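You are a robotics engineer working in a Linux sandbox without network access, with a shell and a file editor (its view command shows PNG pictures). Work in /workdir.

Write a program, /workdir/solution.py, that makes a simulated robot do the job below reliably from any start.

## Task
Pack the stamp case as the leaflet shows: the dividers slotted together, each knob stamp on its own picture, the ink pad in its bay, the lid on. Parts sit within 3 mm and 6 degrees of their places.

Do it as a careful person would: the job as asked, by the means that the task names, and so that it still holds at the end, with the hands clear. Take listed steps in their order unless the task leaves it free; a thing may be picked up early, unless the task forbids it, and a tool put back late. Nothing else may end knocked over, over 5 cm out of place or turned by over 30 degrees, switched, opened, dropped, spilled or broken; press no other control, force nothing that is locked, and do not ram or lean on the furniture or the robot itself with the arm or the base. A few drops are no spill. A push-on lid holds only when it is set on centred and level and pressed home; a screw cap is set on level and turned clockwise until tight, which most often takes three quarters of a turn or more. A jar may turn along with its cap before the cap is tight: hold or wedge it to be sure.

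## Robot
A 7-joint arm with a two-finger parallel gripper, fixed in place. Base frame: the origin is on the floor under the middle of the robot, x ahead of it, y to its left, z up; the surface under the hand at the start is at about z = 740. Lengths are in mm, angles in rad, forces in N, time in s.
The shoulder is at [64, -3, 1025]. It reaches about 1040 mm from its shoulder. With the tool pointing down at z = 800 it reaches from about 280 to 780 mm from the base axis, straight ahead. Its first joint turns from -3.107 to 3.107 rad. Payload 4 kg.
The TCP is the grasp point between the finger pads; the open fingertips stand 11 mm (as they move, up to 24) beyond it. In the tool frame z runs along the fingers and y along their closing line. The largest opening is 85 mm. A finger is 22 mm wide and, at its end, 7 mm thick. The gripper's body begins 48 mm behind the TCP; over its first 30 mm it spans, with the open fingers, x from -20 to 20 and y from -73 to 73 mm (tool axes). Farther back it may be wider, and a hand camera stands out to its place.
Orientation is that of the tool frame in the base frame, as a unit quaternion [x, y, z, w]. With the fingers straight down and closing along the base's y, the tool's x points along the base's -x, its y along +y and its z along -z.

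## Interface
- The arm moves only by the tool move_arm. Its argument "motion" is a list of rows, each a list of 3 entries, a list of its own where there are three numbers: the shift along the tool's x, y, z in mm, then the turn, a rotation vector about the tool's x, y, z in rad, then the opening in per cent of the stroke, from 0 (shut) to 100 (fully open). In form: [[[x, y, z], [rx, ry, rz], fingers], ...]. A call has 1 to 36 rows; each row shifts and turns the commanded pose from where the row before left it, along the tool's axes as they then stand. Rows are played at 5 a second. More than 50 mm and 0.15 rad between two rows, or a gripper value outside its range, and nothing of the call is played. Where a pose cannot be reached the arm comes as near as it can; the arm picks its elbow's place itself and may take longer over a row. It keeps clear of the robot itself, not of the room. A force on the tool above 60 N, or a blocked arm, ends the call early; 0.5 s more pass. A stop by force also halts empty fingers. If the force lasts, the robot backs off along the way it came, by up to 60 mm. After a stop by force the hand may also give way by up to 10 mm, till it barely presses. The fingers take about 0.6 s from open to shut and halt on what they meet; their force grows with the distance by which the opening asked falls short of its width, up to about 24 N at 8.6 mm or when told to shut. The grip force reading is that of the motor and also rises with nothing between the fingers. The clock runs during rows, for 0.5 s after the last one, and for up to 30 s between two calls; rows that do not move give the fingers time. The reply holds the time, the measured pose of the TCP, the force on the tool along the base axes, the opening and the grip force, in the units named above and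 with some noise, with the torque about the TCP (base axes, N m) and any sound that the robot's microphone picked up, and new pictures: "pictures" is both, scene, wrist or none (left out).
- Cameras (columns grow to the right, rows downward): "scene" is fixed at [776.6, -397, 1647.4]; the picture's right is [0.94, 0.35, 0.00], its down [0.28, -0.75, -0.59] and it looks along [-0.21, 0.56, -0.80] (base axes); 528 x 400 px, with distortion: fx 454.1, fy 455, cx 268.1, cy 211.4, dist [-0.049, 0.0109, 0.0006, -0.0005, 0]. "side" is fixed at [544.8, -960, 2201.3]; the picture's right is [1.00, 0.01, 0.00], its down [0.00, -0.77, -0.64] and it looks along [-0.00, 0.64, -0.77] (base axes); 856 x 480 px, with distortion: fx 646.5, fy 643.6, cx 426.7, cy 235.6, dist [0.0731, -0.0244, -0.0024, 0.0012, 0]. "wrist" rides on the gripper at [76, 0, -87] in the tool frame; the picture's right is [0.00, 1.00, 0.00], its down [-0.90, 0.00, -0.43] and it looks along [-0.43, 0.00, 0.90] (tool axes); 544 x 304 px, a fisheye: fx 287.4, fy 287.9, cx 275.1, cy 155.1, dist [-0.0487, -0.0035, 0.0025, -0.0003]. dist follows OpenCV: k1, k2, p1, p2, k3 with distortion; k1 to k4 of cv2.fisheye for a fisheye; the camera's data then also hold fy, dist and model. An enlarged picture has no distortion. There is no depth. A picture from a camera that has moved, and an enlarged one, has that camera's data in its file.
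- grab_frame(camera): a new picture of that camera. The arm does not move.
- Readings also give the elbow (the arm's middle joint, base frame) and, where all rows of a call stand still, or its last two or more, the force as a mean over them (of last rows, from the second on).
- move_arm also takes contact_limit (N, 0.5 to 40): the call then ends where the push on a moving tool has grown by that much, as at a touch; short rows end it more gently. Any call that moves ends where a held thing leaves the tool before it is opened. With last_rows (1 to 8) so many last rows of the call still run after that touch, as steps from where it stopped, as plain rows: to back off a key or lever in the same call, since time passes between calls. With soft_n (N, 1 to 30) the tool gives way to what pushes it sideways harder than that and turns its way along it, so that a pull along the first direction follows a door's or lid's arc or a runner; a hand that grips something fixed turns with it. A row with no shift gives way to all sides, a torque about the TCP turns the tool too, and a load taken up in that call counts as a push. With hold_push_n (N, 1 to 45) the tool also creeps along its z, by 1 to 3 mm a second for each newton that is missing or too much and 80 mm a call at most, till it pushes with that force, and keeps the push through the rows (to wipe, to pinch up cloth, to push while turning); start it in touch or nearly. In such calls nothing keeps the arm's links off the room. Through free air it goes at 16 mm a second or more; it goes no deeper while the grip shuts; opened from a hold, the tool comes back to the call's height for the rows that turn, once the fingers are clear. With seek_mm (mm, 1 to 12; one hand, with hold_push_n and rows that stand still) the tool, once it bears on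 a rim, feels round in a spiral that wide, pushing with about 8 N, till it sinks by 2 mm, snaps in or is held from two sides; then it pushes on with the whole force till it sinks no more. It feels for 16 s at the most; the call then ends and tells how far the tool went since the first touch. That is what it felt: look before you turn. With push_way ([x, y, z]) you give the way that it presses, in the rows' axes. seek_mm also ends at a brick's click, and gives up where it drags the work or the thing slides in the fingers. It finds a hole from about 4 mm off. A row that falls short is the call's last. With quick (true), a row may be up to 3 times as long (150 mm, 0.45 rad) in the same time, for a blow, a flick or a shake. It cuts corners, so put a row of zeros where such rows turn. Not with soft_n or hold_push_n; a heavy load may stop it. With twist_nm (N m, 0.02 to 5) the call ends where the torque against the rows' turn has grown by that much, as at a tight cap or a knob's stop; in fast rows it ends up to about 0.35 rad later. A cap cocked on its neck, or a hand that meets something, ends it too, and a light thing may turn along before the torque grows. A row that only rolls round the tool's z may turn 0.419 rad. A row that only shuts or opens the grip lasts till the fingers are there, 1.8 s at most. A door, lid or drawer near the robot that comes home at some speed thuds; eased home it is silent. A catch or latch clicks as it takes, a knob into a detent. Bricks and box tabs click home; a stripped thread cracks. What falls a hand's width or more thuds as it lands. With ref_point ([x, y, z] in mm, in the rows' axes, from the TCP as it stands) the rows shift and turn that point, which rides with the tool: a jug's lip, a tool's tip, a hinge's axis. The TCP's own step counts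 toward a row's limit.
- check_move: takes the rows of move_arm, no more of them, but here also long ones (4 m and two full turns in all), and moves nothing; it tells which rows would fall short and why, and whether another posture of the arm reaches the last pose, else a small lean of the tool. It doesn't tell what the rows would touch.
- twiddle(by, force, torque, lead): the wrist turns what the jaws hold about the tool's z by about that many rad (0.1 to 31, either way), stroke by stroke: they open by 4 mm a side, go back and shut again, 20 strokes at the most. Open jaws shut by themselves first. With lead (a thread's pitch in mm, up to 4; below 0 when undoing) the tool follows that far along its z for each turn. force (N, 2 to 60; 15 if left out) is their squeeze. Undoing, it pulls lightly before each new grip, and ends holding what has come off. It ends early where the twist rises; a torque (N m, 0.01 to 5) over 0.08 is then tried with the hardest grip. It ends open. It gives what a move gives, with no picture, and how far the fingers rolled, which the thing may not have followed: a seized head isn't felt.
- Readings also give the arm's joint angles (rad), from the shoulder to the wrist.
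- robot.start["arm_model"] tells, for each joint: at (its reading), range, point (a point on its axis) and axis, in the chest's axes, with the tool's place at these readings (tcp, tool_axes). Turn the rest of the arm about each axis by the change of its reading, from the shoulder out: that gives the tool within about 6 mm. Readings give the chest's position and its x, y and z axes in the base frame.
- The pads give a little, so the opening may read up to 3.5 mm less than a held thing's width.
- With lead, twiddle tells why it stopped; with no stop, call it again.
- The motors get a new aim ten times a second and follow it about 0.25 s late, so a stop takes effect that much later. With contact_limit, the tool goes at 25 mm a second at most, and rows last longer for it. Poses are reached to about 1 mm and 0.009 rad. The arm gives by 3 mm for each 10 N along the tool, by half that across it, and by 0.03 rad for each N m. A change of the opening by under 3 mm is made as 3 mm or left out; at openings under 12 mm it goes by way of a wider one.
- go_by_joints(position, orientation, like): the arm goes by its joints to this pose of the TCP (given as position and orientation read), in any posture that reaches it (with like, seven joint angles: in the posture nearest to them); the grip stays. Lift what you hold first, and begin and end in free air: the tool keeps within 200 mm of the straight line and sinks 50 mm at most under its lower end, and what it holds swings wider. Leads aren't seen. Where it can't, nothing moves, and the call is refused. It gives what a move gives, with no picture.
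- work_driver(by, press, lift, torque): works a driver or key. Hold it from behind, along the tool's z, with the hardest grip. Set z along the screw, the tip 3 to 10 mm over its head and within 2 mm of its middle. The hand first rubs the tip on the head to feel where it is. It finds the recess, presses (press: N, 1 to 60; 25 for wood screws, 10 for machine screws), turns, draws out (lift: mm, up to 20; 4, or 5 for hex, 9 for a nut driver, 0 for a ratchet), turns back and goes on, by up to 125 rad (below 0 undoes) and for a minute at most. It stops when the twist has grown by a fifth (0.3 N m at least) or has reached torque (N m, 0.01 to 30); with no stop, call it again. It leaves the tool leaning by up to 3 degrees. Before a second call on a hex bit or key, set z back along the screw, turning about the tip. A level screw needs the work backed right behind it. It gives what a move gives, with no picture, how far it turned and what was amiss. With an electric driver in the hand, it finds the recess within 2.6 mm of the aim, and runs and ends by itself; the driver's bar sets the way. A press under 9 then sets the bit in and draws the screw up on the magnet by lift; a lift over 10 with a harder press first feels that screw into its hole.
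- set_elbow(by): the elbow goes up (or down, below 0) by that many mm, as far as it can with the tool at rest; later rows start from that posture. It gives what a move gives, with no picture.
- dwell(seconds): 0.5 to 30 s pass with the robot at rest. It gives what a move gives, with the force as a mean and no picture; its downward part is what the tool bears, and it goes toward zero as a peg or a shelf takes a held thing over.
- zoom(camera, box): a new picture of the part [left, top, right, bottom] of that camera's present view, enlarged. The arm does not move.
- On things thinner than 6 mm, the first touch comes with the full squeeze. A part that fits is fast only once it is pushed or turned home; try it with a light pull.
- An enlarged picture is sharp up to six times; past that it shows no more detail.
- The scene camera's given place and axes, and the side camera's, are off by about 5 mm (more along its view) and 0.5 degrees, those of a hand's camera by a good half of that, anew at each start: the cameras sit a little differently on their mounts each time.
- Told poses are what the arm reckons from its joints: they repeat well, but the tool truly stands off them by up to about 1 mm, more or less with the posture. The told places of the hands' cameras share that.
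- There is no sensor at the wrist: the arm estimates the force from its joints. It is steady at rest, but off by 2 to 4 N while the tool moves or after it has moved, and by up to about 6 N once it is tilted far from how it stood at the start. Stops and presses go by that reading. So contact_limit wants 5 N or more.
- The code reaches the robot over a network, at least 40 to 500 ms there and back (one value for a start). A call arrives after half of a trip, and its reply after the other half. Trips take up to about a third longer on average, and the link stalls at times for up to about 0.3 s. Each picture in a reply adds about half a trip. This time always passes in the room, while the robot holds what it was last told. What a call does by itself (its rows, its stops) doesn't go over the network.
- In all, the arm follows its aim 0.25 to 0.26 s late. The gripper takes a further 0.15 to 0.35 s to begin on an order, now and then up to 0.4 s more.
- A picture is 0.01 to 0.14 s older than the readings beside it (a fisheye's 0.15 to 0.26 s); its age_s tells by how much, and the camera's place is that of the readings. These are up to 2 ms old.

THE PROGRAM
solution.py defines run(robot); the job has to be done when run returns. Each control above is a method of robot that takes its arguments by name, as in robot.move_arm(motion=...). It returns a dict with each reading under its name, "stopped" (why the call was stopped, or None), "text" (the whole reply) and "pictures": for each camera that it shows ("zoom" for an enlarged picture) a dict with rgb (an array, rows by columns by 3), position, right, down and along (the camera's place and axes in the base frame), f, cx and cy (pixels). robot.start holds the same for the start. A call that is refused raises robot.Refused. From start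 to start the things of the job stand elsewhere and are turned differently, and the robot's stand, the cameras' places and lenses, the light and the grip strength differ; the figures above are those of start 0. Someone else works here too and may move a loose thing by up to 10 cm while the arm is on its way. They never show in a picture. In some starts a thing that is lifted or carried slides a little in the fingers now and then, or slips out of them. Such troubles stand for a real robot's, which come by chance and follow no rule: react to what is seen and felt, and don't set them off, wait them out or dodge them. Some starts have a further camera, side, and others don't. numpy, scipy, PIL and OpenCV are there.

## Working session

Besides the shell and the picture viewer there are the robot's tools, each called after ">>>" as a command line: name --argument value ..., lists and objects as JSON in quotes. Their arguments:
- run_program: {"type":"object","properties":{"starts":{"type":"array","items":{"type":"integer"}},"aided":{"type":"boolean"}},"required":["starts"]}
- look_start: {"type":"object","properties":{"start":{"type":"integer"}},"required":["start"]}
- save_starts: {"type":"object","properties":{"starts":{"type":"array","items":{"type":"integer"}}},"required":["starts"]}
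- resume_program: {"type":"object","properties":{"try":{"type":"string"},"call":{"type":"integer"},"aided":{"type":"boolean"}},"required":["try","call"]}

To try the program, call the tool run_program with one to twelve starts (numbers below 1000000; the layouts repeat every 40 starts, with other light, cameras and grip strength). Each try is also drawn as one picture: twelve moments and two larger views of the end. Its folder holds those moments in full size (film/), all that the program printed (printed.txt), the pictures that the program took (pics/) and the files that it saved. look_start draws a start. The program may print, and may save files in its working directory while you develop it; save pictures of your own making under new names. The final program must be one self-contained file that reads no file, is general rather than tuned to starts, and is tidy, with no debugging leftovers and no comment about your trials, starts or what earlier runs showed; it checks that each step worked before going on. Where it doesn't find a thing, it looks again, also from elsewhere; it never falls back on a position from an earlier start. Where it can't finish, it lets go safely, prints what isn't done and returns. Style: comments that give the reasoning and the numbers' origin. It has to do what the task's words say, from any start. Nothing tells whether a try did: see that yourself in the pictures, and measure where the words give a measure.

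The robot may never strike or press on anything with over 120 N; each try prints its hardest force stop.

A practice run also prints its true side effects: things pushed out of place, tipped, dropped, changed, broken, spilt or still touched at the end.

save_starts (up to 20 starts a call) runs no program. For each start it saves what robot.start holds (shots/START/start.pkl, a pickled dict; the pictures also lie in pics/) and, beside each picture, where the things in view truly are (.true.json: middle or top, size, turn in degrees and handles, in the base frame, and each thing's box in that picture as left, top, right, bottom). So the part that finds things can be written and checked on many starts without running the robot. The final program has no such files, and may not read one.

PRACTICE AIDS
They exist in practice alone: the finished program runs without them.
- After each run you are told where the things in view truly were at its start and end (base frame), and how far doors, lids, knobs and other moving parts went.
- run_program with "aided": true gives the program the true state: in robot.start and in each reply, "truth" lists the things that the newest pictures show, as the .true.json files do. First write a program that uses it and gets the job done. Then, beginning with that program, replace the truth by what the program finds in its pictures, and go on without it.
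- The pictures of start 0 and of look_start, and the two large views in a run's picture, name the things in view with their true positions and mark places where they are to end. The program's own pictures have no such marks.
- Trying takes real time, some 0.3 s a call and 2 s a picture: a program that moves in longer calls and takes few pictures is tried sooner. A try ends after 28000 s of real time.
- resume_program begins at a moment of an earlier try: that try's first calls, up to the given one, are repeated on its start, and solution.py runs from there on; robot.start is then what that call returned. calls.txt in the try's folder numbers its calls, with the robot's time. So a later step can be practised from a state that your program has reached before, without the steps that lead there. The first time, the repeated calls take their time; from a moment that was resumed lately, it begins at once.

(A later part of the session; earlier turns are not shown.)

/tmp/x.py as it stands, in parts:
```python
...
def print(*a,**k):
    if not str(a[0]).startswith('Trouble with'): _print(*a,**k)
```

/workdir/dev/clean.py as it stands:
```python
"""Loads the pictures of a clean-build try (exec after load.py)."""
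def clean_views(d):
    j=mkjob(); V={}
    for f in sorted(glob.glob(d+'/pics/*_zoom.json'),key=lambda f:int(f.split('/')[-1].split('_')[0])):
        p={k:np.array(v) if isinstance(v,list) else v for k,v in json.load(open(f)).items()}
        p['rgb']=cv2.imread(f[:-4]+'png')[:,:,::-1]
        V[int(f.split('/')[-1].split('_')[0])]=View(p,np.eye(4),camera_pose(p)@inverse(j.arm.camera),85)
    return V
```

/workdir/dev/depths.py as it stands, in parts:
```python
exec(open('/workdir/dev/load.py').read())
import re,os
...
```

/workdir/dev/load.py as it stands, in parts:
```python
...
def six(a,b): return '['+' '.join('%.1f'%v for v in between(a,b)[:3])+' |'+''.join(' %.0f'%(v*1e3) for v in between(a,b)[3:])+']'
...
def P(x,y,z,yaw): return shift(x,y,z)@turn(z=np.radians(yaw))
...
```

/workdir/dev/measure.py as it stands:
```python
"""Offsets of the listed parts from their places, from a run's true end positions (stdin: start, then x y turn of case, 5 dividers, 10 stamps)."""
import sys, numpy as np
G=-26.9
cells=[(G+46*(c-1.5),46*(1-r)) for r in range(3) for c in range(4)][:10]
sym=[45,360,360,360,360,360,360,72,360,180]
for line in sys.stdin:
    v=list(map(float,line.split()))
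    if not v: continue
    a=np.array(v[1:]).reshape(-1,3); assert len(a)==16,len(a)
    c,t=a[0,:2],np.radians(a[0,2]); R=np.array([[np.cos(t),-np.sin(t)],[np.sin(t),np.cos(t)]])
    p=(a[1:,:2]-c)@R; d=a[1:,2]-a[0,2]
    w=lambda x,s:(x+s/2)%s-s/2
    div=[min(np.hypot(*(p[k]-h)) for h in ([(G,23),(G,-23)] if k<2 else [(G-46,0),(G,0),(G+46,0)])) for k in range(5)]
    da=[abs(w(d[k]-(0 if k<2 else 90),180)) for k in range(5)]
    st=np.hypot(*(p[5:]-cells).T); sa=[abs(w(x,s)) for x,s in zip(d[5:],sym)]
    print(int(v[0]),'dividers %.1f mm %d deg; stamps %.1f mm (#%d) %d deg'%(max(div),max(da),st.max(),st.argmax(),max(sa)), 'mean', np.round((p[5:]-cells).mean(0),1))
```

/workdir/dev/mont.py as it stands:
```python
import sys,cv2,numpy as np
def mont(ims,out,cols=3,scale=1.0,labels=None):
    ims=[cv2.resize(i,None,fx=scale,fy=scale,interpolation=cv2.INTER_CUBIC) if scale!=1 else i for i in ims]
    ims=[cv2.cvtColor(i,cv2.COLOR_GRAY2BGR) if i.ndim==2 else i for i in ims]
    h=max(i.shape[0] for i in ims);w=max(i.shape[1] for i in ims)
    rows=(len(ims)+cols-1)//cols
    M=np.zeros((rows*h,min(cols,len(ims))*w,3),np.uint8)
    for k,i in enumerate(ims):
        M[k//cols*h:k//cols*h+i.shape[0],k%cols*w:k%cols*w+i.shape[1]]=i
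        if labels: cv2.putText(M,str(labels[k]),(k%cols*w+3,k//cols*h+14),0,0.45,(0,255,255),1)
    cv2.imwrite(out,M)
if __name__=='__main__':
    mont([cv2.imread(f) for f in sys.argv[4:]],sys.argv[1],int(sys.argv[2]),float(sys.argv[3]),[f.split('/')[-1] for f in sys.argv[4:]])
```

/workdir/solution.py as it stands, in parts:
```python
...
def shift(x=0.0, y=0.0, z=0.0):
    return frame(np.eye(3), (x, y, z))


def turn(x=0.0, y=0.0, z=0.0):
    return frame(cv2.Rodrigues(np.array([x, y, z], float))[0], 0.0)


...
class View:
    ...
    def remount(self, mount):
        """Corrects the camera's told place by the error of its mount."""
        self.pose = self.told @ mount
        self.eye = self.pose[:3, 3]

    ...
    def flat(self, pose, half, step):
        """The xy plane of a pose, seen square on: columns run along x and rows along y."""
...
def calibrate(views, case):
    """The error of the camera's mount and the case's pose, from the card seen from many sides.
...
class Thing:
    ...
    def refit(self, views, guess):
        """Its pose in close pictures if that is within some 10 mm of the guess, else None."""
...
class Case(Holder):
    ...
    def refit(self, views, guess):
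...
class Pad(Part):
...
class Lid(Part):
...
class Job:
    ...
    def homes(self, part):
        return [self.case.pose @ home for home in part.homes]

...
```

>>> run_program --starts '[401,402,403,404,405,408,423,424,428,434,436,438]'

```text
start 401: the program ran to its end; ended at 1055 s after 603 calls; force stops 0; side effects: none; picture: runs/044_start401/film.png
truly, at the start (base frame, mm): stamp case middle [506.0, 266.0, 762.0], turned -45.0 degrees; long divider middle [621.0, 20.0, 764.0], turned -45.0 degrees; long divider middle [644.0, 43.0, 764.0], turned -45.0 degrees; short divider middle [551.0, -50.0, 764.0], turned -45.0 degrees; short divider middle [574.0, -27.0, 764.0], turned -45.0 degrees; short divider middle [598.0, -4.0, 764.0], turned -45.0 degrees; sun knob stamp middle [169.0, 323.0, 772.0], turned -133.0 degrees; cloud knob stamp middle [209.0, 393.0, 772.0], turned -150.0 degrees; raindrop knob stamp middle [168.0, 441.0, 772.0], turned -61.0 degrees; lightning knob stamp middle [298.0, 623.0, 772.0], turned 149.0 degrees; clover knob stamp middle [326.0, 510.0, 772.0], turned -168.0 degrees; apple knob stamp middle [308.0, 327.0, 772.0], turned 41.0 degrees; spruce knob stamp middle [240.0, 536.0, 772.0], turned -63.0 degrees; blossom knob stamp middle [405.0, 547.0, 772.0], turned 117.0 degrees; note knob stamp middle [149.0, 541.0, 772.0], turned -46.0 degrees; diamond knob stamp middle [273.0, 458.0, 772.0], turned -34.0 degrees
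truly, at the end (base frame, mm): stamp case middle [507.0, 268.0, 762.0], turned -46.0 degrees; long divider middle [472.0, 271.0, 765.0], turned -45.0 degrees; long divider middle [505.0, 304.0, 765.0], turned -46.0 degrees; short divider middle [521.0, 255.0, 765.0], turned -136.0 degrees; short divider middle [488.0, 288.0, 765.0], turned -136.0 degrees; short divider middle [456.0, 320.0, 765.0], turned -136.0 degrees; sun knob stamp middle [473.0, 369.0, 777.0], turned -46.0 degrees; cloud knob stamp middle [505.0, 336.0, 777.0], turned -46.0 degrees; raindrop knob stamp middle [538.0, 303.0, 777.0], turned -46.0 degrees; lightning knob stamp middle [570.0, 270.0, 777.0], turned -46.0 degrees; clover knob stamp middle [441.0, 337.0, 777.0], turned -45.0 degrees; apple knob stamp middle [472.0, 304.0, 777.0], turned -46.0 degrees; spruce knob stamp middle [505.0, 271.0, 777.0], turned -46.0 degrees; blossom knob stamp middle [536.0, 238.0, 777.0], turned -118.0 degrees; note knob stamp middle [407.0, 304.0, 777.0], turned -45.0 degrees; diamond knob stamp middle [439.0, 272.0, 777.0], turned -46.0 degrees
The case is packed.

start 402: the program ran to its end; ended at 1106 s after 660 calls; force stops 0; side effects: none; picture: runs/044_start402/film.png
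truly, at the start (base frame, mm): stamp case middle [533.0, 341.0, 762.0], turned -45.0 degrees; long divider middle [653.0, 53.0, 764.0], turned -45.0 degrees; long divider middle [677.0, 76.0, 764.0], turned -45.0 degrees; short divider middle [583.0, -17.0, 764.0], turned -45.0 degrees; short divider middle [606.0, 6.0, 764.0], turned -45.0 degrees; short divider middle [630.0, 29.0, 764.0], turned -45.0 degrees; sun knob stamp middle [157.0, 544.0, 772.0], turned 75.0 degrees; cloud knob stamp middle [279.0, 393.0, 772.0], turned 48.0 degrees; raindrop knob stamp middle [223.0, 442.0, 772.0], turned 32.0 degrees; lightning knob stamp middle [307.0, 478.0, 772.0], turned -63.0 degrees; clover knob stamp middle [436.0, 594.0, 772.0], turned 69.0 degrees; apple knob stamp middle [355.0, 659.0, 772.0], turned -9.0 degrees; spruce knob stamp middle [355.0, 409.0, 772.0], turned -134.0 degrees; blossom knob stamp middle [389.0, 546.0, 772.0], turned -139.0 degrees; note knob stamp middle [249.0, 684.0, 770.0], turned -58.0 degrees; diamond knob stamp middle [256.0, 529.0, 772.0], turned -40.0 degrees
truly, at the end (base frame, mm): stamp case middle [534.0, 344.0, 762.0], turned -46.0 degrees; long divider middle [498.0, 347.0, 765.0], turned -46.0 degrees; long divider middle [532.0, 379.0, 765.0], turned -46.0 degrees; short divider middle [547.0, 330.0, 765.0], turned -136.0 degrees; short divider middle [515.0, 363.0, 765.0], turned -136.0 degrees; short divider middle [483.0, 396.0, 765.0], turned -136.0 degrees; sun knob stamp middle [500.0, 445.0, 777.0], turned -46.0 degrees; cloud knob stamp middle [531.0, 411.0, 777.0], turned -46.0 degrees; raindrop knob stamp middle [564.0, 378.0, 777.0], turned -46.0 degrees; lightning knob stamp middle [596.0, 345.0,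 777.0], turned -45.0 degrees; clover knob stamp middle [467.0, 411.0, 777.0], turned -46.0 degrees; apple knob stamp middle [499.0, 379.0, 777.0], turned -46.0 degrees; spruce knob stamp middle [532.0, 346.0, 777.0], turned -46.0 degrees; blossom knob stamp middle [564.0, 314.0, 777.0], turned -46.0 degrees; note knob stamp middle [434.0, 381.0, 777.0], turned -46.0 degrees; diamond knob stamp middle [466.0, 348.0, 777.0], turned -46.0 degrees
Trouble with the spruce stamp: it is no longer where it was.
The case is packed.

start 403: the program ran to its end; ended at 957 s after 592 calls; force stops 0; side effects: none; picture: runs/044_start403/film.png
truly, at the start (base frame, mm): stamp case middle [631.0, 237.0, 762.0], turned -45.0 degrees; long divider middle [751.0, -52.0, 764.0], turned -45.0 degrees; long divider middle [775.0, -29.0, 764.0], turned -45.0 degrees; short divider middle [681.0, -122.0, 764.0], turned -45.0 degrees; short divider middle [704.0, -99.0, 764.0], turned -45.0 degrees; short divider middle [728.0, -75.0, 764.0], turned -45.0 degrees; sun knob stamp middle [275.0, 510.0, 769.0], turned -55.0 degrees; cloud knob stamp middle [366.0, 322.0, 772.0], turned -130.0 degrees; raindrop knob stamp middle [272.0, 399.0, 772.0], turned 135.0 degrees; lightning knob stamp middle [524.0, 484.0, 772.0], turned -129.0 degrees; clover knob stamp middle [463.0, 535.0, 772.0], turned 17.0 degrees; apple knob stamp middle [456.0, 322.0, 772.0], turned -36.0 degrees; spruce knob stamp middle [447.0, 423.0, 772.0], turned -111.0 degrees; blossom knob stamp middle [400.0, 260.0, 772.0], turned -55.0 degrees; note knob stamp middle [346.0, 579.0, 769.0], turned 145.0 degrees; diamond knob stamp middle [364.0, 411.0, 772.0], turned 163.0 degrees
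truly, at the end (base frame, mm): stamp case middle [633.0, 239.0, 762.0], turned -46.0 degrees; long divider middle [598.0, 242.0, 765.0], turned -46.0 degrees; long divider middle [631.0, 274.0, 765.0], turned -46.0 degrees; short divider middle [646.0, 225.0, 765.0], turned -136.0 degrees; short divider middle [614.0, 258.0, 765.0], turned -136.0 degrees; short divider middle [582.0, 291.0, 765.0], turned -136.0 degrees; sun knob stamp middle [599.0, 340.0, 777.0], turned -47.0 degrees; cloud knob stamp middle [632.0, 307.0, 777.0], turned -46.0 degrees; raindrop knob stamp middle [663.0, 274.0, 777.0], turned -46.0 degrees; lightning knob stamp middle [696.0, 241.0, 777.0], turned -46.0 degrees; clover knob stamp middle [566.0, 309.0, 777.0], turned -46.0 degrees; apple knob stamp middle [599.0, 275.0, 777.0], turned -47.0 degrees; spruce knob stamp middle [631.0, 242.0, 777.0], turned -46.0 degrees; blossom knob stamp middle [663.0, 210.0, 777.0], turned -46.0 degrees; note knob stamp middle [533.0, 277.0, 777.0], turned -46.0 degrees; diamond knob stamp middle [565.0, 243.0, 777.0], turned -46.0 degrees
The case is packed.

start 404: the program ran to its end; ended at 930 s after 577 calls; force stops 0; side effects: none; picture: runs/044_start404/film.png
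truly, at the start (base frame, mm): stamp case middle [605.0, 343.0, 762.0], turned -45.0 degrees; long divider middle [727.0, 55.0, 764.0], turned -45.0 degrees; long divider middle [750.0, 78.0, 764.0], turned -45.0 degrees; short divider middle [657.0, -15.0, 764.0], turned -45.0 degrees; short divider middle [680.0, 8.0, 764.0], turned -45.0 degrees; short divider middle [704.0, 32.0, 764.0], turned -45.0 degrees; sun knob stamp middle [279.0, 346.0, 772.0], turned 156.0 degrees; cloud knob stamp middle [333.0, 404.0, 772.0], turned -117.0 degrees; raindrop knob stamp middle [274.0, 476.0, 772.0], turned -61.0 degrees; lightning knob stamp middle [479.0, 579.0, 772.0], turned -50.0 degrees; clover knob stamp middle [401.0, 667.0, 772.0], turned -93.0 degrees; apple knob stamp middle [402.0, 310.0, 772.0], turned 124.0 degrees; spruce knob stamp middle [524.0, 504.0, 772.0], turned 21.0 degrees; blossom knob stamp middle [380.0, 582.0, 772.0], turned -51.0 degrees; note knob stamp middle [311.0, 632.0, 772.0], turned -39.0 degrees; diamond knob stamp middle [359.0, 514.0, 772.0], turned -93.0 degrees
truly, at the end (base frame, mm): stamp case middle [606.0, 345.0, 762.0], turned -45.0 degrees; long divider middle [570.0, 348.0, 765.0], turned -45.0 degrees; long divider middle [603.0, 380.0, 765.0], turned -45.0 degrees; short divider middle [619.0, 331.0, 765.0], turned -135.0 degrees; short divider middle [587.0, 364.0, 765.0], turned -135.0 degrees; short divider middle [555.0, 396.0, 765.0], turned -135.0 degrees; sun knob stamp middle [571.0, 445.0, 777.0], turned -46.0 degrees; cloud knob stamp middle [603.0, 413.0, 777.0], turned -45.0 degrees; raindrop knob stamp middle [636.0, 379.0, 777.0], turned -46.0 degrees; lightning knob stamp middle [668.0, 347.0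, 777.0], turned -46.0 degrees; clover knob stamp middle [538.0, 413.0, 777.0], turned -46.0 degrees; apple knob stamp middle [571.0, 381.0, 777.0], turned -45.0 degrees; spruce knob stamp middle [603.0, 347.0, 777.0], turned -45.0 degrees; blossom knob stamp middle [636.0, 315.0, 777.0], turned 99.0 degrees; note knob stamp middle [505.0, 380.0, 777.0], turned -45.0 degrees; diamond knob stamp middle [537.0, 347.0, 777.0], turned -45.0 degrees
The case is packed.

start 405: the program ran to its end; ended at 1037 s after 599 calls; force stops 0; side effects: none; picture: runs/044_start405/film.png
truly, at the start (base frame, mm): stamp case middle [673.0, -170.0, 762.0], turned -89.0 degrees; long divider middle [561.0, -462.0, 764.0], turned -89.0 degrees; long divider middle [594.0, -462.0, 764.0], turned -89.0 degrees; short divider middle [462.0, -464.0, 764.0], turned -89.0 degrees; short divider middle [495.0, -463.0, 764.0], turned -89.0 degrees; short divider middle [528.0, -463.0, 764.0], turned -89.0 degrees; sun knob stamp middle [530.0, 240.0, 772.0], turned 119.0 degrees; cloud knob stamp middle [510.0, -15.0, 772.0], turned -132.0 degrees; raindrop knob stamp middle [527.0, 155.0, 772.0], turned -105.0 degrees; lightning knob stamp middle [779.0, 5.0, 772.0], turned 73.0 degrees; clover knob stamp middle [686.0, 163.0, 772.0], turned -177.0 degrees; apple knob stamp middle [604.0, 13.0, 772.0], turned -79.0 degrees; spruce knob stamp middle [636.0, 77.0, 772.0], turned -35.0 degrees; blossom knob stamp middle [751.0, 169.0, 772.0], turned -125.0 degrees; note knob stamp middle [757.0, 245.0, 772.0], turned -74.0 degrees; diamond knob stamp middle [600.0, 200.0, 772.0], turned 131.0 degrees
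truly, at the end (base frame, mm): stamp case middle [675.0, -169.0, 762.0], turned -89.0 degrees; long divider middle [651.0, -143.0, 765.0], turned -89.0 degrees; long divider middle [697.0, -142.0, 765.0], turned -89.0 degrees; short divider middle [674.0, -188.0, 765.0], turned -179.0 degrees; short divider middle [674.0, -142.0, 765.0], turned -179.0 degrees; short divider middle [673.0, -96.0, 765.0], turned -179.0 degrees; sun knob stamp middle [720.0, -73.0, 777.0], turned 90.0 degrees; cloud knob stamp middle [720.0, -119.0, 777.0], turned -89.0 degrees; raindrop knob stamp middle [721.0, -165.0, 777.0], turned -89.0 degrees; lightning knob stamp middle [720.0, -211.0, 777.0], turned -89.0 degrees; clover knob stamp middle [673.0, -73.0, 777.0], turned -90.0 degrees; apple knob stamp middle [674.0, -120.0, 777.0], turned -90.0 degrees; spruce knob stamp middle [675.0, -165.0, 777.0], turned -89.0 degrees; blossom knob stamp middle [676.0, -212.0, 777.0], turned 55.0 degrees; note knob stamp middle [628.0, -74.0, 777.0], turned -89.0 degrees; diamond knob stamp middle [629.0, -120.0, 777.0], turned -89.0 degrees
The case is packed.

start 408: the program ran to its end; ended at 1216 s after 617 calls; force stops 0; side effects: none; picture: runs/044_start408/film.png
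truly, at the start (base frame, mm): stamp case middle [462.0, 415.0, 762.0], turned -46.0 degrees; long divider middle [578.0, 124.0, 764.0], turned -46.0 degrees; long divider middle [602.0, 147.0, 764.0], turned -46.0 degrees; short divider middle [506.0, 56.0, 764.0], turned -46.0 degrees; short divider middle [530.0, 79.0, 764.0], turned -46.0 degrees; short divider middle [554.0, 102.0, 764.0], turned -46.0 degrees; sun knob stamp middle [161.0, 703.0, 772.0], turned -60.0 degrees; cloud knob stamp middle [233.0, 451.0, 772.0], turned -68.0 degrees; raindrop knob stamp middle [122.0, 589.0, 772.0], turned 127.0 degrees; lightning knob stamp middle [313.0, 674.0, 772.0], turned 42.0 degrees; clover knob stamp middle [302.0, 405.0, 772.0], turned -59.0 degrees; apple knob stamp middle [287.0, 502.0, 772.0], turned -36.0 degrees; spruce knob stamp middle [274.0, 590.0, 772.0], turned -22.0 degrees; blossom knob stamp middle [254.0, 735.0, 772.0], turned 102.0 degrees; note knob stamp middle [101.0, 493.0, 772.0], turned -140.0 degrees; diamond knob stamp middle [200.0, 606.0, 772.0], turned 54.0 degrees
truly, at the end (base frame, mm): stamp case middle [462.0, 416.0, 762.0], turned -47.0 degrees; long divider middle [427.0, 420.0, 765.0], turned -46.0 degrees; long divider middle [460.0, 452.0, 765.0], turned -47.0 degrees; short divider middle [475.0, 403.0, 765.0], turned -137.0 degrees; short divider middle [443.0, 436.0, 765.0], turned -136.0 degrees; short divider middle [412.0, 469.0, 765.0], turned 44.0 degrees; sun knob stamp middle [430.0, 518.0, 777.0], turned 133.0 degrees; cloud knob stamp middle [461.0, 485.0, 777.0], turned -46.0 degrees; raindrop knob stamp middle [493.0, 451.0, 777.0], turned -47.0 degrees; lightning knob stamp middle [525.0, 419.0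, 777.0], turned -47.0 degrees; clover knob stamp middle [396.0, 486.0, 777.0], turned -47.0 degrees; apple knob stamp middle [428.0, 453.0, 777.0], turned -47.0 degrees; spruce knob stamp middle [459.0, 420.0, 777.0], turned -47.0 degrees; blossom knob stamp middle [491.0, 386.0, 777.0], turned -119.0 degrees; note knob stamp middle [363.0, 454.0, 777.0], turned -46.0 degrees; diamond knob stamp middle [393.0, 422.0, 777.0], turned -47.0 degrees
The case is packed.

start 423: the program ran to its end; ended at 966 s after 601 calls; force stops 0; side effects: none; picture: runs/044_start423/film.png
truly, at the start (base frame, mm): stamp case middle [569.0, 308.0, 762.0], turned -45.0 degrees; long divider middle [692.0, 20.0, 764.0], turned -45.0 degrees; long divider middle [715.0, 43.0, 764.0], turned -45.0 degrees; short divider middle [622.0, -50.0, 764.0], turned -45.0 degrees; short divider middle [645.0, -27.0, 764.0], turned -45.0 degrees; short divider middle [668.0, -4.0, 764.0], turned -45.0 degrees; sun knob stamp middle [301.0, 259.0, 772.0], turned 132.0 degrees; cloud knob stamp middle [462.0, 238.0, 772.0], turned 68.0 degrees; raindrop knob stamp middle [269.0, 380.0, 772.0], turned 166.0 degrees; lightning knob stamp middle [284.0, 474.0, 772.0], turned -108.0 degrees; clover knob stamp middle [395.0, 496.0, 772.0], turned -23.0 degrees; apple knob stamp middle [379.0, 280.0, 772.0], turned 82.0 degrees; spruce knob stamp middle [497.0, 511.0, 772.0], turned -109.0 degrees; blossom knob stamp middle [344.0, 547.0, 772.0], turned -51.0 degrees; note knob stamp middle [291.0, 654.0, 770.0], turned -23.0 degrees; diamond knob stamp middle [433.0, 578.0, 772.0], turned -167.0 degrees
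truly, at the end (base frame, mm): stamp case middle [569.0, 310.0, 762.0], turned -45.0 degrees; long divider middle [534.0, 313.0, 765.0], turned -45.0 degrees; long divider middle [566.0, 345.0, 765.0], turned -45.0 degrees; short divider middle [583.0, 296.0, 765.0], turned -135.0 degrees; short divider middle [550.0, 329.0, 765.0], turned -135.0 degrees; short divider middle [517.0, 362.0, 765.0], turned -135.0 degrees; sun knob stamp middle [534.0, 410.0, 777.0], turned -45.0 degrees; cloud knob stamp middle [566.0, 378.0, 777.0], turned -45.0 degrees; raindrop knob stamp middle [599.0, 346.0, 777.0], turned -44.0 degrees; lightning knob stamp middle [632.0, 313.0, 777.0], turned -45.0 degrees; clover knob stamp middle [501.0, 378.0, 777.0], turned -46.0 degrees; apple knob stamp middle [534.0, 346.0, 777.0], turned -45.0 degrees; spruce knob stamp middle [566.0, 314.0, 777.0], turned -45.0 degrees; blossom knob stamp middle [599.0, 280.0, 777.0], turned 98.0 degrees; note knob stamp middle [469.0, 346.0, 777.0], turned -45.0 degrees; diamond knob stamp middle [501.0, 313.0, 777.0], turned -46.0 degrees
The case is packed.

start 424: the program ran to its end; ended at 1048 s after 625 calls; force stops 0; side effects: none; picture: runs/044_start424/film.png
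truly, at the start (base frame, mm): stamp case middle [558.0, 318.0, 762.0], turned -44.0 degrees; long divider middle [685.0, 32.0, 764.0], turned -44.0 degrees; long divider middle [708.0, 56.0, 764.0], turned -44.0 degrees; short divider middle [616.0, -39.0, 764.0], turned -44.0 degrees; short divider middle [639.0, -15.0, 764.0], turned -44.0 degrees; short divider middle [662.0, 8.0, 764.0], turned -44.0 degrees; sun knob stamp middle [285.0, 286.0, 772.0], turned -78.0 degrees; cloud knob stamp middle [400.0, 303.0, 772.0], turned -121.0 degrees; raindrop knob stamp middle [225.0, 445.0, 772.0], turned -60.0 degrees; lightning knob stamp middle [359.0, 663.0, 772.0], turned -162.0 degrees; clover knob stamp middle [370.0, 515.0, 772.0], turned 49.0 degrees; apple knob stamp middle [340.0, 388.0, 772.0], turned -101.0 degrees; spruce knob stamp middle [463.0, 553.0, 772.0], turned 114.0 degrees; blossom knob stamp middle [329.0, 553.0, 772.0], turned -50.0 degrees; note knob stamp middle [201.0, 584.0, 770.0], turned -109.0 degrees; diamond knob stamp middle [311.0, 456.0, 772.0], turned -44.0 degrees
truly, at the end (base frame, mm): stamp case middle [558.0, 320.0, 762.0], turned -44.0 degrees; long divider middle [523.0, 322.0, 765.0], turned -44.0 degrees; long divider middle [555.0, 355.0, 765.0], turned -44.0 degrees; short divider middle [572.0, 307.0, 765.0], turned -135.0 degrees; short divider middle [539.0, 339.0, 765.0], turned -134.0 degrees; short divider middle [506.0, 371.0, 765.0], turned -135.0 degrees; sun knob stamp middle [522.0, 421.0, 777.0], turned -45.0 degrees; cloud knob stamp middle [555.0, 388.0, 777.0], turned -45.0 degrees; raindrop knob stamp middle [587.0, 355.0, 777.0], turned -45.0 degrees; lightning knob stamp middle [621.0,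 323.0, 777.0], turned -44.0 degrees; clover knob stamp middle [489.0, 387.0, 777.0], turned -45.0 degrees; apple knob stamp middle [522.0, 355.0, 777.0], turned -44.0 degrees; blossom knob stamp middle [589.0, 291.0, 777.0], turned 100.0 degrees; note knob stamp middle [457.0, 355.0, 777.0], turned -44.0 degrees; diamond knob stamp middle [491.0, 322.0, 777.0], turned -45.0 degrees; crown knob stamp middle [523.0, 291.0, 777.0], turned -44.0 degrees
Trouble with the apple stamp: it is no longer where it was.
The case is packed.

start 428: the program ran to its end; ended at 1028 s after 640 calls; force stops 0; side effects: none; picture: runs/044_start428/film.png
truly, at the start (base frame, mm): stamp case middle [554.0, 328.0, 762.0], turned -44.0 degrees; long divider middle [679.0, 41.0, 764.0], turned -44.0 degrees; long divider middle [702.0, 65.0, 764.0], turned -44.0 degrees; short divider middle [610.0, -29.0, 764.0], turned -44.0 degrees; short divider middle [633.0, -6.0, 764.0], turned -44.0 degrees; short divider middle [656.0, 18.0, 764.0], turned -44.0 degrees; sun knob stamp middle [182.0, 435.0, 772.0], turned -120.0 degrees; cloud knob stamp middle [506.0, 186.0, 772.0], turned 17.0 degrees; raindrop knob stamp middle [245.0, 474.0, 772.0], turned 80.0 degrees; lightning knob stamp middle [325.0, 460.0, 772.0], turned -62.0 degrees; clover knob stamp middle [356.0, 673.0, 772.0], turned 111.0 degrees; apple knob stamp middle [452.0, 462.0, 772.0], turned 51.0 degrees; spruce knob stamp middle [273.0, 406.0, 772.0], turned -64.0 degrees; blossom knob stamp middle [343.0, 536.0, 772.0], turned 132.0 degrees; note knob stamp middle [240.0, 641.0, 770.0], turned 70.0 degrees; diamond knob stamp middle [413.0, 605.0, 772.0], turned -2.0 degrees
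truly, at the end (base frame, mm): stamp case middle [554.0, 330.0, 762.0], turned -45.0 degrees; long divider middle [519.0, 332.0, 765.0], turned -44.0 degrees; long divider middle [551.0, 365.0, 765.0], turned -44.0 degrees; short divider middle [568.0, 317.0, 765.0], turned -135.0 degrees; short divider middle [535.0, 349.0, 765.0], turned -134.0 degrees; short divider middle [502.0, 381.0, 765.0], turned -134.0 degrees; sun knob stamp middle [519.0, 430.0, 777.0], turned -45.0 degrees; cloud knob stamp middle [551.0, 398.0, 777.0], turned -44.0 degrees; raindrop knob stamp middle [584.0, 365.0, 777.0], turned -45.0 degrees; lightning knob stamp middle [617.0, 332.0, 777.0], turned -44.0 degrees; clover knob stamp middle [486.0, 396.0, 777.0], turned -45.0 degrees; apple knob stamp middle [519.0, 365.0, 777.0], turned -45.0 degrees; spruce knob stamp middle [551.0, 332.0, 777.0], turned -44.0 degrees; blossom knob stamp middle [585.0, 300.0, 777.0], turned -44.0 degrees; diamond knob stamp middle [486.0, 332.0, 777.0], turned -45.0 degrees; crown knob stamp middle [519.0, 299.0, 777.0], turned -44.0 degrees
Trouble with the lightning stamp: the fingers didn't close on it.
The case is packed.

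start 434: the program ran to its end; ended at 1184 s after 616 calls; force stops 0; side effects: none; picture: runs/044_start434/film.png
truly, at the start (base frame, mm): stamp case middle [556.0, 324.0, 762.0], turned -45.0 degrees; long divider middle [676.0, 36.0, 764.0], turned -45.0 degrees; long divider middle [699.0, 59.0, 764.0], turned -45.0 degrees; short divider middle [605.0, -34.0, 764.0], turned -45.0 degrees; short divider middle [629.0, -11.0, 764.0], turned -45.0 degrees; short divider middle [652.0, 12.0, 764.0], turned -45.0 degrees; sun knob stamp middle [450.0, 590.0, 772.0], turned 140.0 degrees; cloud knob stamp middle [327.0, 357.0, 772.0], turned -67.0 degrees; raindrop knob stamp middle [206.0, 494.0, 772.0], turned 36.0 degrees; lightning knob stamp middle [316.0, 574.0, 772.0], turned 13.0 degrees; clover knob stamp middle [387.0, 307.0, 772.0], turned -115.0 degrees; apple knob stamp middle [380.0, 410.0, 772.0], turned -36.0 degrees; spruce knob stamp middle [276.0, 409.0, 772.0], turned -65.0 degrees; blossom knob stamp middle [383.0, 537.0, 772.0], turned 114.0 degrees; note knob stamp middle [281.0, 654.0, 772.0], turned -95.0 degrees; diamond knob stamp middle [374.0, 638.0, 772.0], turned -33.0 degrees
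truly, at the end (base frame, mm): stamp case middle [557.0, 327.0, 762.0], turned -46.0 degrees; long divider middle [522.0, 330.0, 765.0], turned -46.0 degrees; long divider middle [555.0, 362.0, 765.0], turned -46.0 degrees; short divider middle [571.0, 313.0, 765.0], turned -136.0 degrees; short divider middle [539.0, 346.0, 765.0], turned -136.0 degrees; short divider middle [507.0, 379.0, 765.0], turned -136.0 degrees; sun knob stamp middle [523.0, 428.0, 777.0], turned 134.0 degrees; cloud knob stamp middle [556.0, 395.0, 777.0], turned -46.0 degrees; raindrop knob stamp middle [587.0, 362.0, 777.0], turned -46.0 degrees; lightning knob stamp middle [621.0, 329.0, 777.0], turned -46.0 degrees; clover knob stamp middle [491.0, 397.0, 777.0], turned -46.0 degrees; apple knob stamp middle [523.0, 364.0, 777.0], turned -45.0 degrees; spruce knob stamp middle [554.0, 330.0, 777.0], turned -46.0 degrees; blossom knob stamp middle [587.0, 296.0, 777.0], turned -118.0 degrees; note knob stamp middle [457.0, 363.0, 777.0], turned -45.0 degrees; diamond knob stamp middle [491.0, 331.0, 777.0], turned -44.0 degrees
Trouble with the crown stamp: it is no longer where it was.
The case is packed.

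start 436: the program ran to its end; ended at 959 s after 593 calls; force stops 0; side effects: none; picture: runs/044_start436/film.png
truly, at the start (base frame, mm): stamp case middle [605.0, 272.0, 762.0], turned -45.0 degrees; long divider middle [727.0, -16.0, 764.0], turned -45.0 degrees; long divider middle [750.0, 8.0, 764.0], turned -45.0 degrees; short divider middle [657.0, -86.0, 764.0], turned -45.0 degrees; short divider middle [680.0, -62.0, 764.0], turned -45.0 degrees; short divider middle [704.0, -39.0, 764.0], turned -45.0 degrees; sun knob stamp middle [274.0, 285.0, 772.0], turned 18.0 degrees; cloud knob stamp middle [397.0, 272.0, 772.0], turned 152.0 degrees; raindrop knob stamp middle [274.0, 405.0, 772.0], turned -61.0 degrees; lightning knob stamp middle [419.0, 487.0, 772.0], turned -136.0 degrees; clover knob stamp middle [400.0, 595.0, 772.0], turned -38.0 degrees; apple knob stamp middle [547.0, 455.0, 772.0], turned -65.0 degrees; spruce knob stamp middle [349.0, 423.0, 772.0], turned -31.0 degrees; blossom knob stamp middle [451.0, 437.0, 772.0], turned -126.0 degrees; note knob stamp middle [329.0, 562.0, 772.0], turned -34.0 degrees; diamond knob stamp middle [310.0, 487.0, 772.0], turned 168.0 degrees
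truly, at the end (base frame, mm): stamp case middle [606.0, 274.0, 762.0], turned -45.0 degrees; long divider middle [570.0, 277.0, 765.0], turned -45.0 degrees; long divider middle [603.0, 309.0, 765.0], turned -45.0 degrees; short divider middle [619.0, 260.0, 765.0], turned -135.0 degrees; short divider middle [586.0, 293.0, 765.0], turned -135.0 degrees; short divider middle [554.0, 326.0, 765.0], turned -135.0 degrees; sun knob stamp middle [571.0, 374.0, 777.0], turned 180.0 degrees; cloud knob stamp middle [603.0, 341.0, 777.0], turned -46.0 degrees; raindrop knob stamp middle [636.0, 309.0, 777.0], turned -45.0 degrees; lightning knob stamp middle [668.0, 277.0, 777.0], turned -45.0 degrees; clover knob stamp middle [539.0, 343.0, 777.0], turned -46.0 degrees; apple knob stamp middle [570.0, 309.0, 777.0], turned -45.0 degrees; spruce knob stamp middle [603.0, 277.0, 777.0], turned -45.0 degrees; blossom knob stamp middle [635.0, 244.0, 777.0], turned 171.0 degrees; note knob stamp middle [505.0, 310.0, 777.0], turned -44.0 degrees; diamond knob stamp middle [538.0, 277.0, 777.0], turned -45.0 degrees
The case is packed.

start 438: the program ran to its end; ended at 1221 s after 603 calls; force stops 0; side effects: none; picture: runs/044_start438/film.png
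truly, at the start (base frame, mm): stamp case middle [463.0, 343.0, 762.0], turned -45.0 degrees; long divider middle [585.0, 55.0, 764.0], turned -45.0 degrees; long divider middle [609.0, 78.0, 764.0], turned -45.0 degrees; short divider middle [515.0, -15.0, 764.0], turned -45.0 degrees; short divider middle [539.0, 8.0, 764.0], turned -45.0 degrees; short divider middle [562.0, 32.0, 764.0], turned -45.0 degrees; sun knob stamp middle [224.0, 269.0, 772.0], turned -177.0 degrees; cloud knob stamp middle [287.0, 321.0, 772.0], turned 21.0 degrees; raindrop knob stamp middle [106.0, 471.0, 772.0], turned -49.0 degrees; lightning knob stamp middle [264.0, 409.0, 772.0], turned 98.0 degrees; clover knob stamp middle [275.0, 527.0, 772.0], turned 36.0 degrees; apple knob stamp middle [370.0, 555.0, 772.0], turned -68.0 degrees; spruce knob stamp middle [183.0, 425.0, 772.0], turned -64.0 degrees; blossom knob stamp middle [238.0, 582.0, 772.0], turned -51.0 degrees; note knob stamp middle [212.0, 666.0, 772.0], turned 127.0 degrees; diamond knob stamp middle [304.0, 653.0, 772.0], turned 15.0 degrees
truly, at the end (base frame, mm): stamp case middle [464.0, 345.0, 762.0], turned -45.0 degrees; long divider middle [428.0, 348.0, 765.0], turned -45.0 degrees; long divider middle [461.0, 380.0, 765.0], turned -45.0 degrees; short divider middle [478.0, 331.0, 765.0], turned -135.0 degrees; short divider middle [445.0, 364.0, 765.0], turned -135.0 degrees; short divider middle [413.0, 396.0, 765.0], turned -135.0 degrees; sun knob stamp middle [428.0, 445.0, 777.0], turned -45.0 degrees; cloud knob stamp middle [461.0, 412.0, 777.0], turned -45.0 degrees; raindrop knob stamp middle [494.0, 380.0, 777.0], turned -45.0 degrees; lightning knob stamp middle [526.0, 348.0,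 777.0], turned -45.0 degrees; clover knob stamp middle [396.0, 413.0, 777.0], turned -46.0 degrees; apple knob stamp middle [429.0, 380.0, 777.0], turned -45.0 degrees; spruce knob stamp middle [462.0, 348.0, 777.0], turned -46.0 degrees; blossom knob stamp middle [494.0, 316.0, 777.0], turned 27.0 degrees; note knob stamp middle [363.0, 380.0, 777.0], turned -45.0 degrees; diamond knob stamp middle [395.0, 348.0, 777.0], turned -45.0 degrees
The case is packed.
```

```bash
cd /workdir
python - <<'E'
import re
s=open('dev/measure.py').read()
s=s.replace("for c in range(4)][:10]","for c in range(4)][:11]").replace("72,360,180]","72,360,180,360]\nALL,SYM=cells,sym\nSKIP={424:6,428:8}")
s=s.replace("    a=np.array(v[1:])","    k=SKIP.get(int(v[0]),10); cells=ALL[:k]+ALL[k+1:]; sym=SYM[:k]+SYM[k+1:]\n    a=np.array(v[1:])")
open('dev/measure.py','w').write(s)
E
python dev/measure.py <<'E' | cut -d' ' -f1-11
401 507 268 -46 472 271 -45 505 304 -46 521 255 -136 488 288 -136 456 320 -136 473 369 -46 505 336 -46 538 303 -46 570 270 -46 441 337 -45 472 304 -46 505 271 -46 536 238 -118 407 304 -45 439 272 -46
402 534 344 -46 498 347 -46 532 379 -46 547 330 -136 515 363 -136 483 396 -136 500 445 -46 531 411 -46 564 378 -46 596 345 -45 467 411 -46 499 379 -46 532 346 -46 564 314 -46 434 381 -46 466 348 -46
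403 633 239 -46 598 242 -46 631 274 -46 646 225 -136 614 258 -136 582 291 -136 599 340 -47 632 307 -46 663 274 -46 696 241 -46 566 309 -46 599 275 -47 631 242 -46 663 210 -46 533 277 -46 565 243 -46
404 606 345 -45 570 348 -45 603 380 -45 619 331 -135 587 364 -135 555 396 -135 571 445 -46 603 413 -45 636 379 -46 668 347 -46 538 413 -46 571 381 -45 603 347 -45 636 315 99 505 380 -45 537 347 -45
405 675 -169 -89 651 -143 -89 697 -142 -89 674 -188 -179 674 -142 -179 673 -96 -179 720 -73 90 720 -119 -89 721 -165 -89 720 -211 -89 673 -73 -90 674 -120 -90 675 -165 -89 676 -212 55 628 -74 -89 629 -120 -89
408 462 416 -47 427 420 -46 460 452 -47 475 403 -137 443 436 -136 412 469 44 430 518 133 461 485 -46 493 451 -47 525 419 -47 396 486 -47 428 453 -47 459 420 -47 491 386 -119 363 454 -46 393 422 -47
423 569 310 -45 534 313 -45 566 345 -45 583 296 -135 550 329 -135 517 362 -135 534 410 -45 566 378 -45 599 346 -44 632 313 -45 501 378 -46 534 346 -45 566 314 -45 599 280 98 469 346 -45 501 313 -46
424 558 320 -44 523 322 -44 555 355 -44 572 307 -135 539 339 -134 506 371 -135 522 421 -45 555 388 -45 587 355 -45 621 323 -44 489 387 -45 522 355 -44 589 291 100 457 355 -44 491 322 -45 523 291 -44
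428 554 330 -45 519 332 -44 551 365 -44 568 317 -135 535 349 -134 502 381 -134 519 430 -45 551 398 -44 584 365 -45 617 332 -44 486 396 -45 519 365 -45 551 332 -44 585 300 -44 486 332 -45 519 299 -44
434 557 327 -46 522 330 -46 555 362 -46 571 313 -136 539 346 -136 507 379 -136 523 428 134 556 395 -46 587 362 -46 621 329 -46 491 397 -46 523 364 -45 554 330 -46 587 296 -118 457 363 -45 491 331 -44
436 606 274 -45 570 277 -45 603 309 -45 619 260 -135 586 293 -135 554 326 -135 571 374 180 603 341 -46 636 309 -45 668 277 -45 539 343 -46 570 309 -45 603 277 -45 635 244 171 505 310 -44 538 277 -45
438 464 345 -45 428 348 -45 461 380 -45 478 331 -135 445 364 -135 413 396 -135 428 445 -45 461 412 -45 494 380 -45 526 348 -45 396 413 -46 429 380 -45 462 348 -46 494 316 27 363 380 -45 395 348 -45
E
python dev/lastviews.py 044
cat > /tmp/e.py <<'E'
# top views of the whole packed case (plane of the stamp tops), and pad / lid measured against the true case pose
exec(open('/workdir/dev/load.py').read()); exec(open('/workdir/dev/clean.py').read())
T={401:(507,268,-45.6),402:(534,344,-46),403:(633,239,-46),404:(606,345,-45),405:(675,-169,-89),408:(462,416,-46.5),423:(569,310,-45),424:(558,320,-44.5),428:(554,330,-44.5),434:(557,327,-46),436:(606,274,-45),438:(464,345,-45)}
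tiles=[]
for s,(x,y,a) in T.items():
    V=list(clean_views(f'runs/044_start{s}').values()); case=P(x,y,747,a)
    mount=calibrate(V[14:22],calibrate(V[14:22],case)[1])[0]
    for v in V: v.remount(mount)
    lid,pad=Lid(),Pad()
    l=lid.refit(V[-2:],case@lid.homes[0]); p=pad.refit(V[-7:-5],case@pad.homes[0])
    print(s,'lid',six(case@lid.homes[0],l),'pad',six(case@pad.homes[0],p))
    im=V[-5].flat(case@shift(z=54)@turn(x=np.pi),140,0.75)[70:-70]
    im=np.uint8(im[:,:,::-1]).copy(); cv2.putText(im,str(s),(5,18),0,.6,(0,255,255),2); tiles.append(im)
cv2.imwrite('v/a.jpg',np.vstack([np.hstack(tiles[i:i+4]) for i in (0,4,8)]))
e=cv2.imread('v/ends_044.jpg'); cv2.imwrite('v/b.jpg',cv2.resize(e,None,fx=.7,fy=.7,interpolation=cv2.INTER_AREA))
E
python /tmp/e.py; cmp solution.py runs/044_start401/solution.py && echo same file
```

```text
401 dividers 1.0 mm 1 deg; stamps 1.1 mm (#8) 1
402 dividers 0.9 mm 0 deg; stamps 2.0 mm (#4) 1
403 dividers 0.6 mm 0 deg; stamps 1.5 mm (#7) 1
404 dividers 0.8 mm 0 deg; stamps 1.4 mm (#9) 1
405 dividers 1.3 mm 0 deg; stamps 1.9 mm (#3) 1
408 dividers 1.0 mm 1 deg; stamps 2.5 mm (#3) 1
423 dividers 0.7 mm 0 deg; stamps 1.3 mm (#6) 1
424 dividers 0.6 mm 1 deg; stamps 1.7 mm (#0) 1
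428 dividers 0.8 mm 1 deg; stamps 1.8 mm (#4) 1
434 dividers 0.8 mm 0 deg; stamps 1.8 mm (#9) 2
436 dividers 1.0 mm 0 deg; stamps 1.4 mm (#4) 1
438 dividers 0.8 mm 0 deg; stamps 1.2 mm (#9) 1
401 lid [-0.8 -0.9 1.4 | -3 1 5] pad [-0.7 -0.1 1.0 | 2 0 6]
402 lid [-0.2 0.4 1.0 | 2 -2 -1] pad [0.6 -0.5 0.6 | -3 -0 0]
403 lid [0.6 -0.2 0.2 | 0 -2 2] pad [-0.7 -0.4 -0.0 | -5 -0 -0]
404 lid [-0.1 0.1 2.4 | 7 -2 -7] pad [-0.5 -1.0 1.8 | -2 2 -6]
405 lid [1.6 -0.1 0.7 | 4 -4 -5] pad [-0.8 -1.2 1.1 | -2 -1 -10]
408 lid [-0.5 0.5 1.7 | 2 5 -1] pad [0.6 -0.2 1.3 | -1 -0 -3]
423 lid [-0.1 0.9 0.9 | 3 -3 -6] pad [0.5 0.3 1.1 | -3 -0 -3]
424 lid [1.3 0.7 -0.1 | 2 2 -1] pad [0.0 -1.1 -0.1 | -3 1 2]
428 lid [0.4 0.0 0.7 | -0 -2 -6] pad [-0.0 -0.1 0.6 | -1 3 -2]
434 lid [1.7 -0.2 1.4 | -4 -1 -9] pad [0.6 -1.0 0.8 | -5 1 -11]
436 lid [0.9 0.0 -0.0 | 1 -2 -13] pad [-1.0 -0.2 0.3 | 2 -0 -14]
438 lid [-0.9 0.2 0.9 | -7 1 -1] pad [0.1 -0.4 0.8 | -2 2 -2]
same file
```

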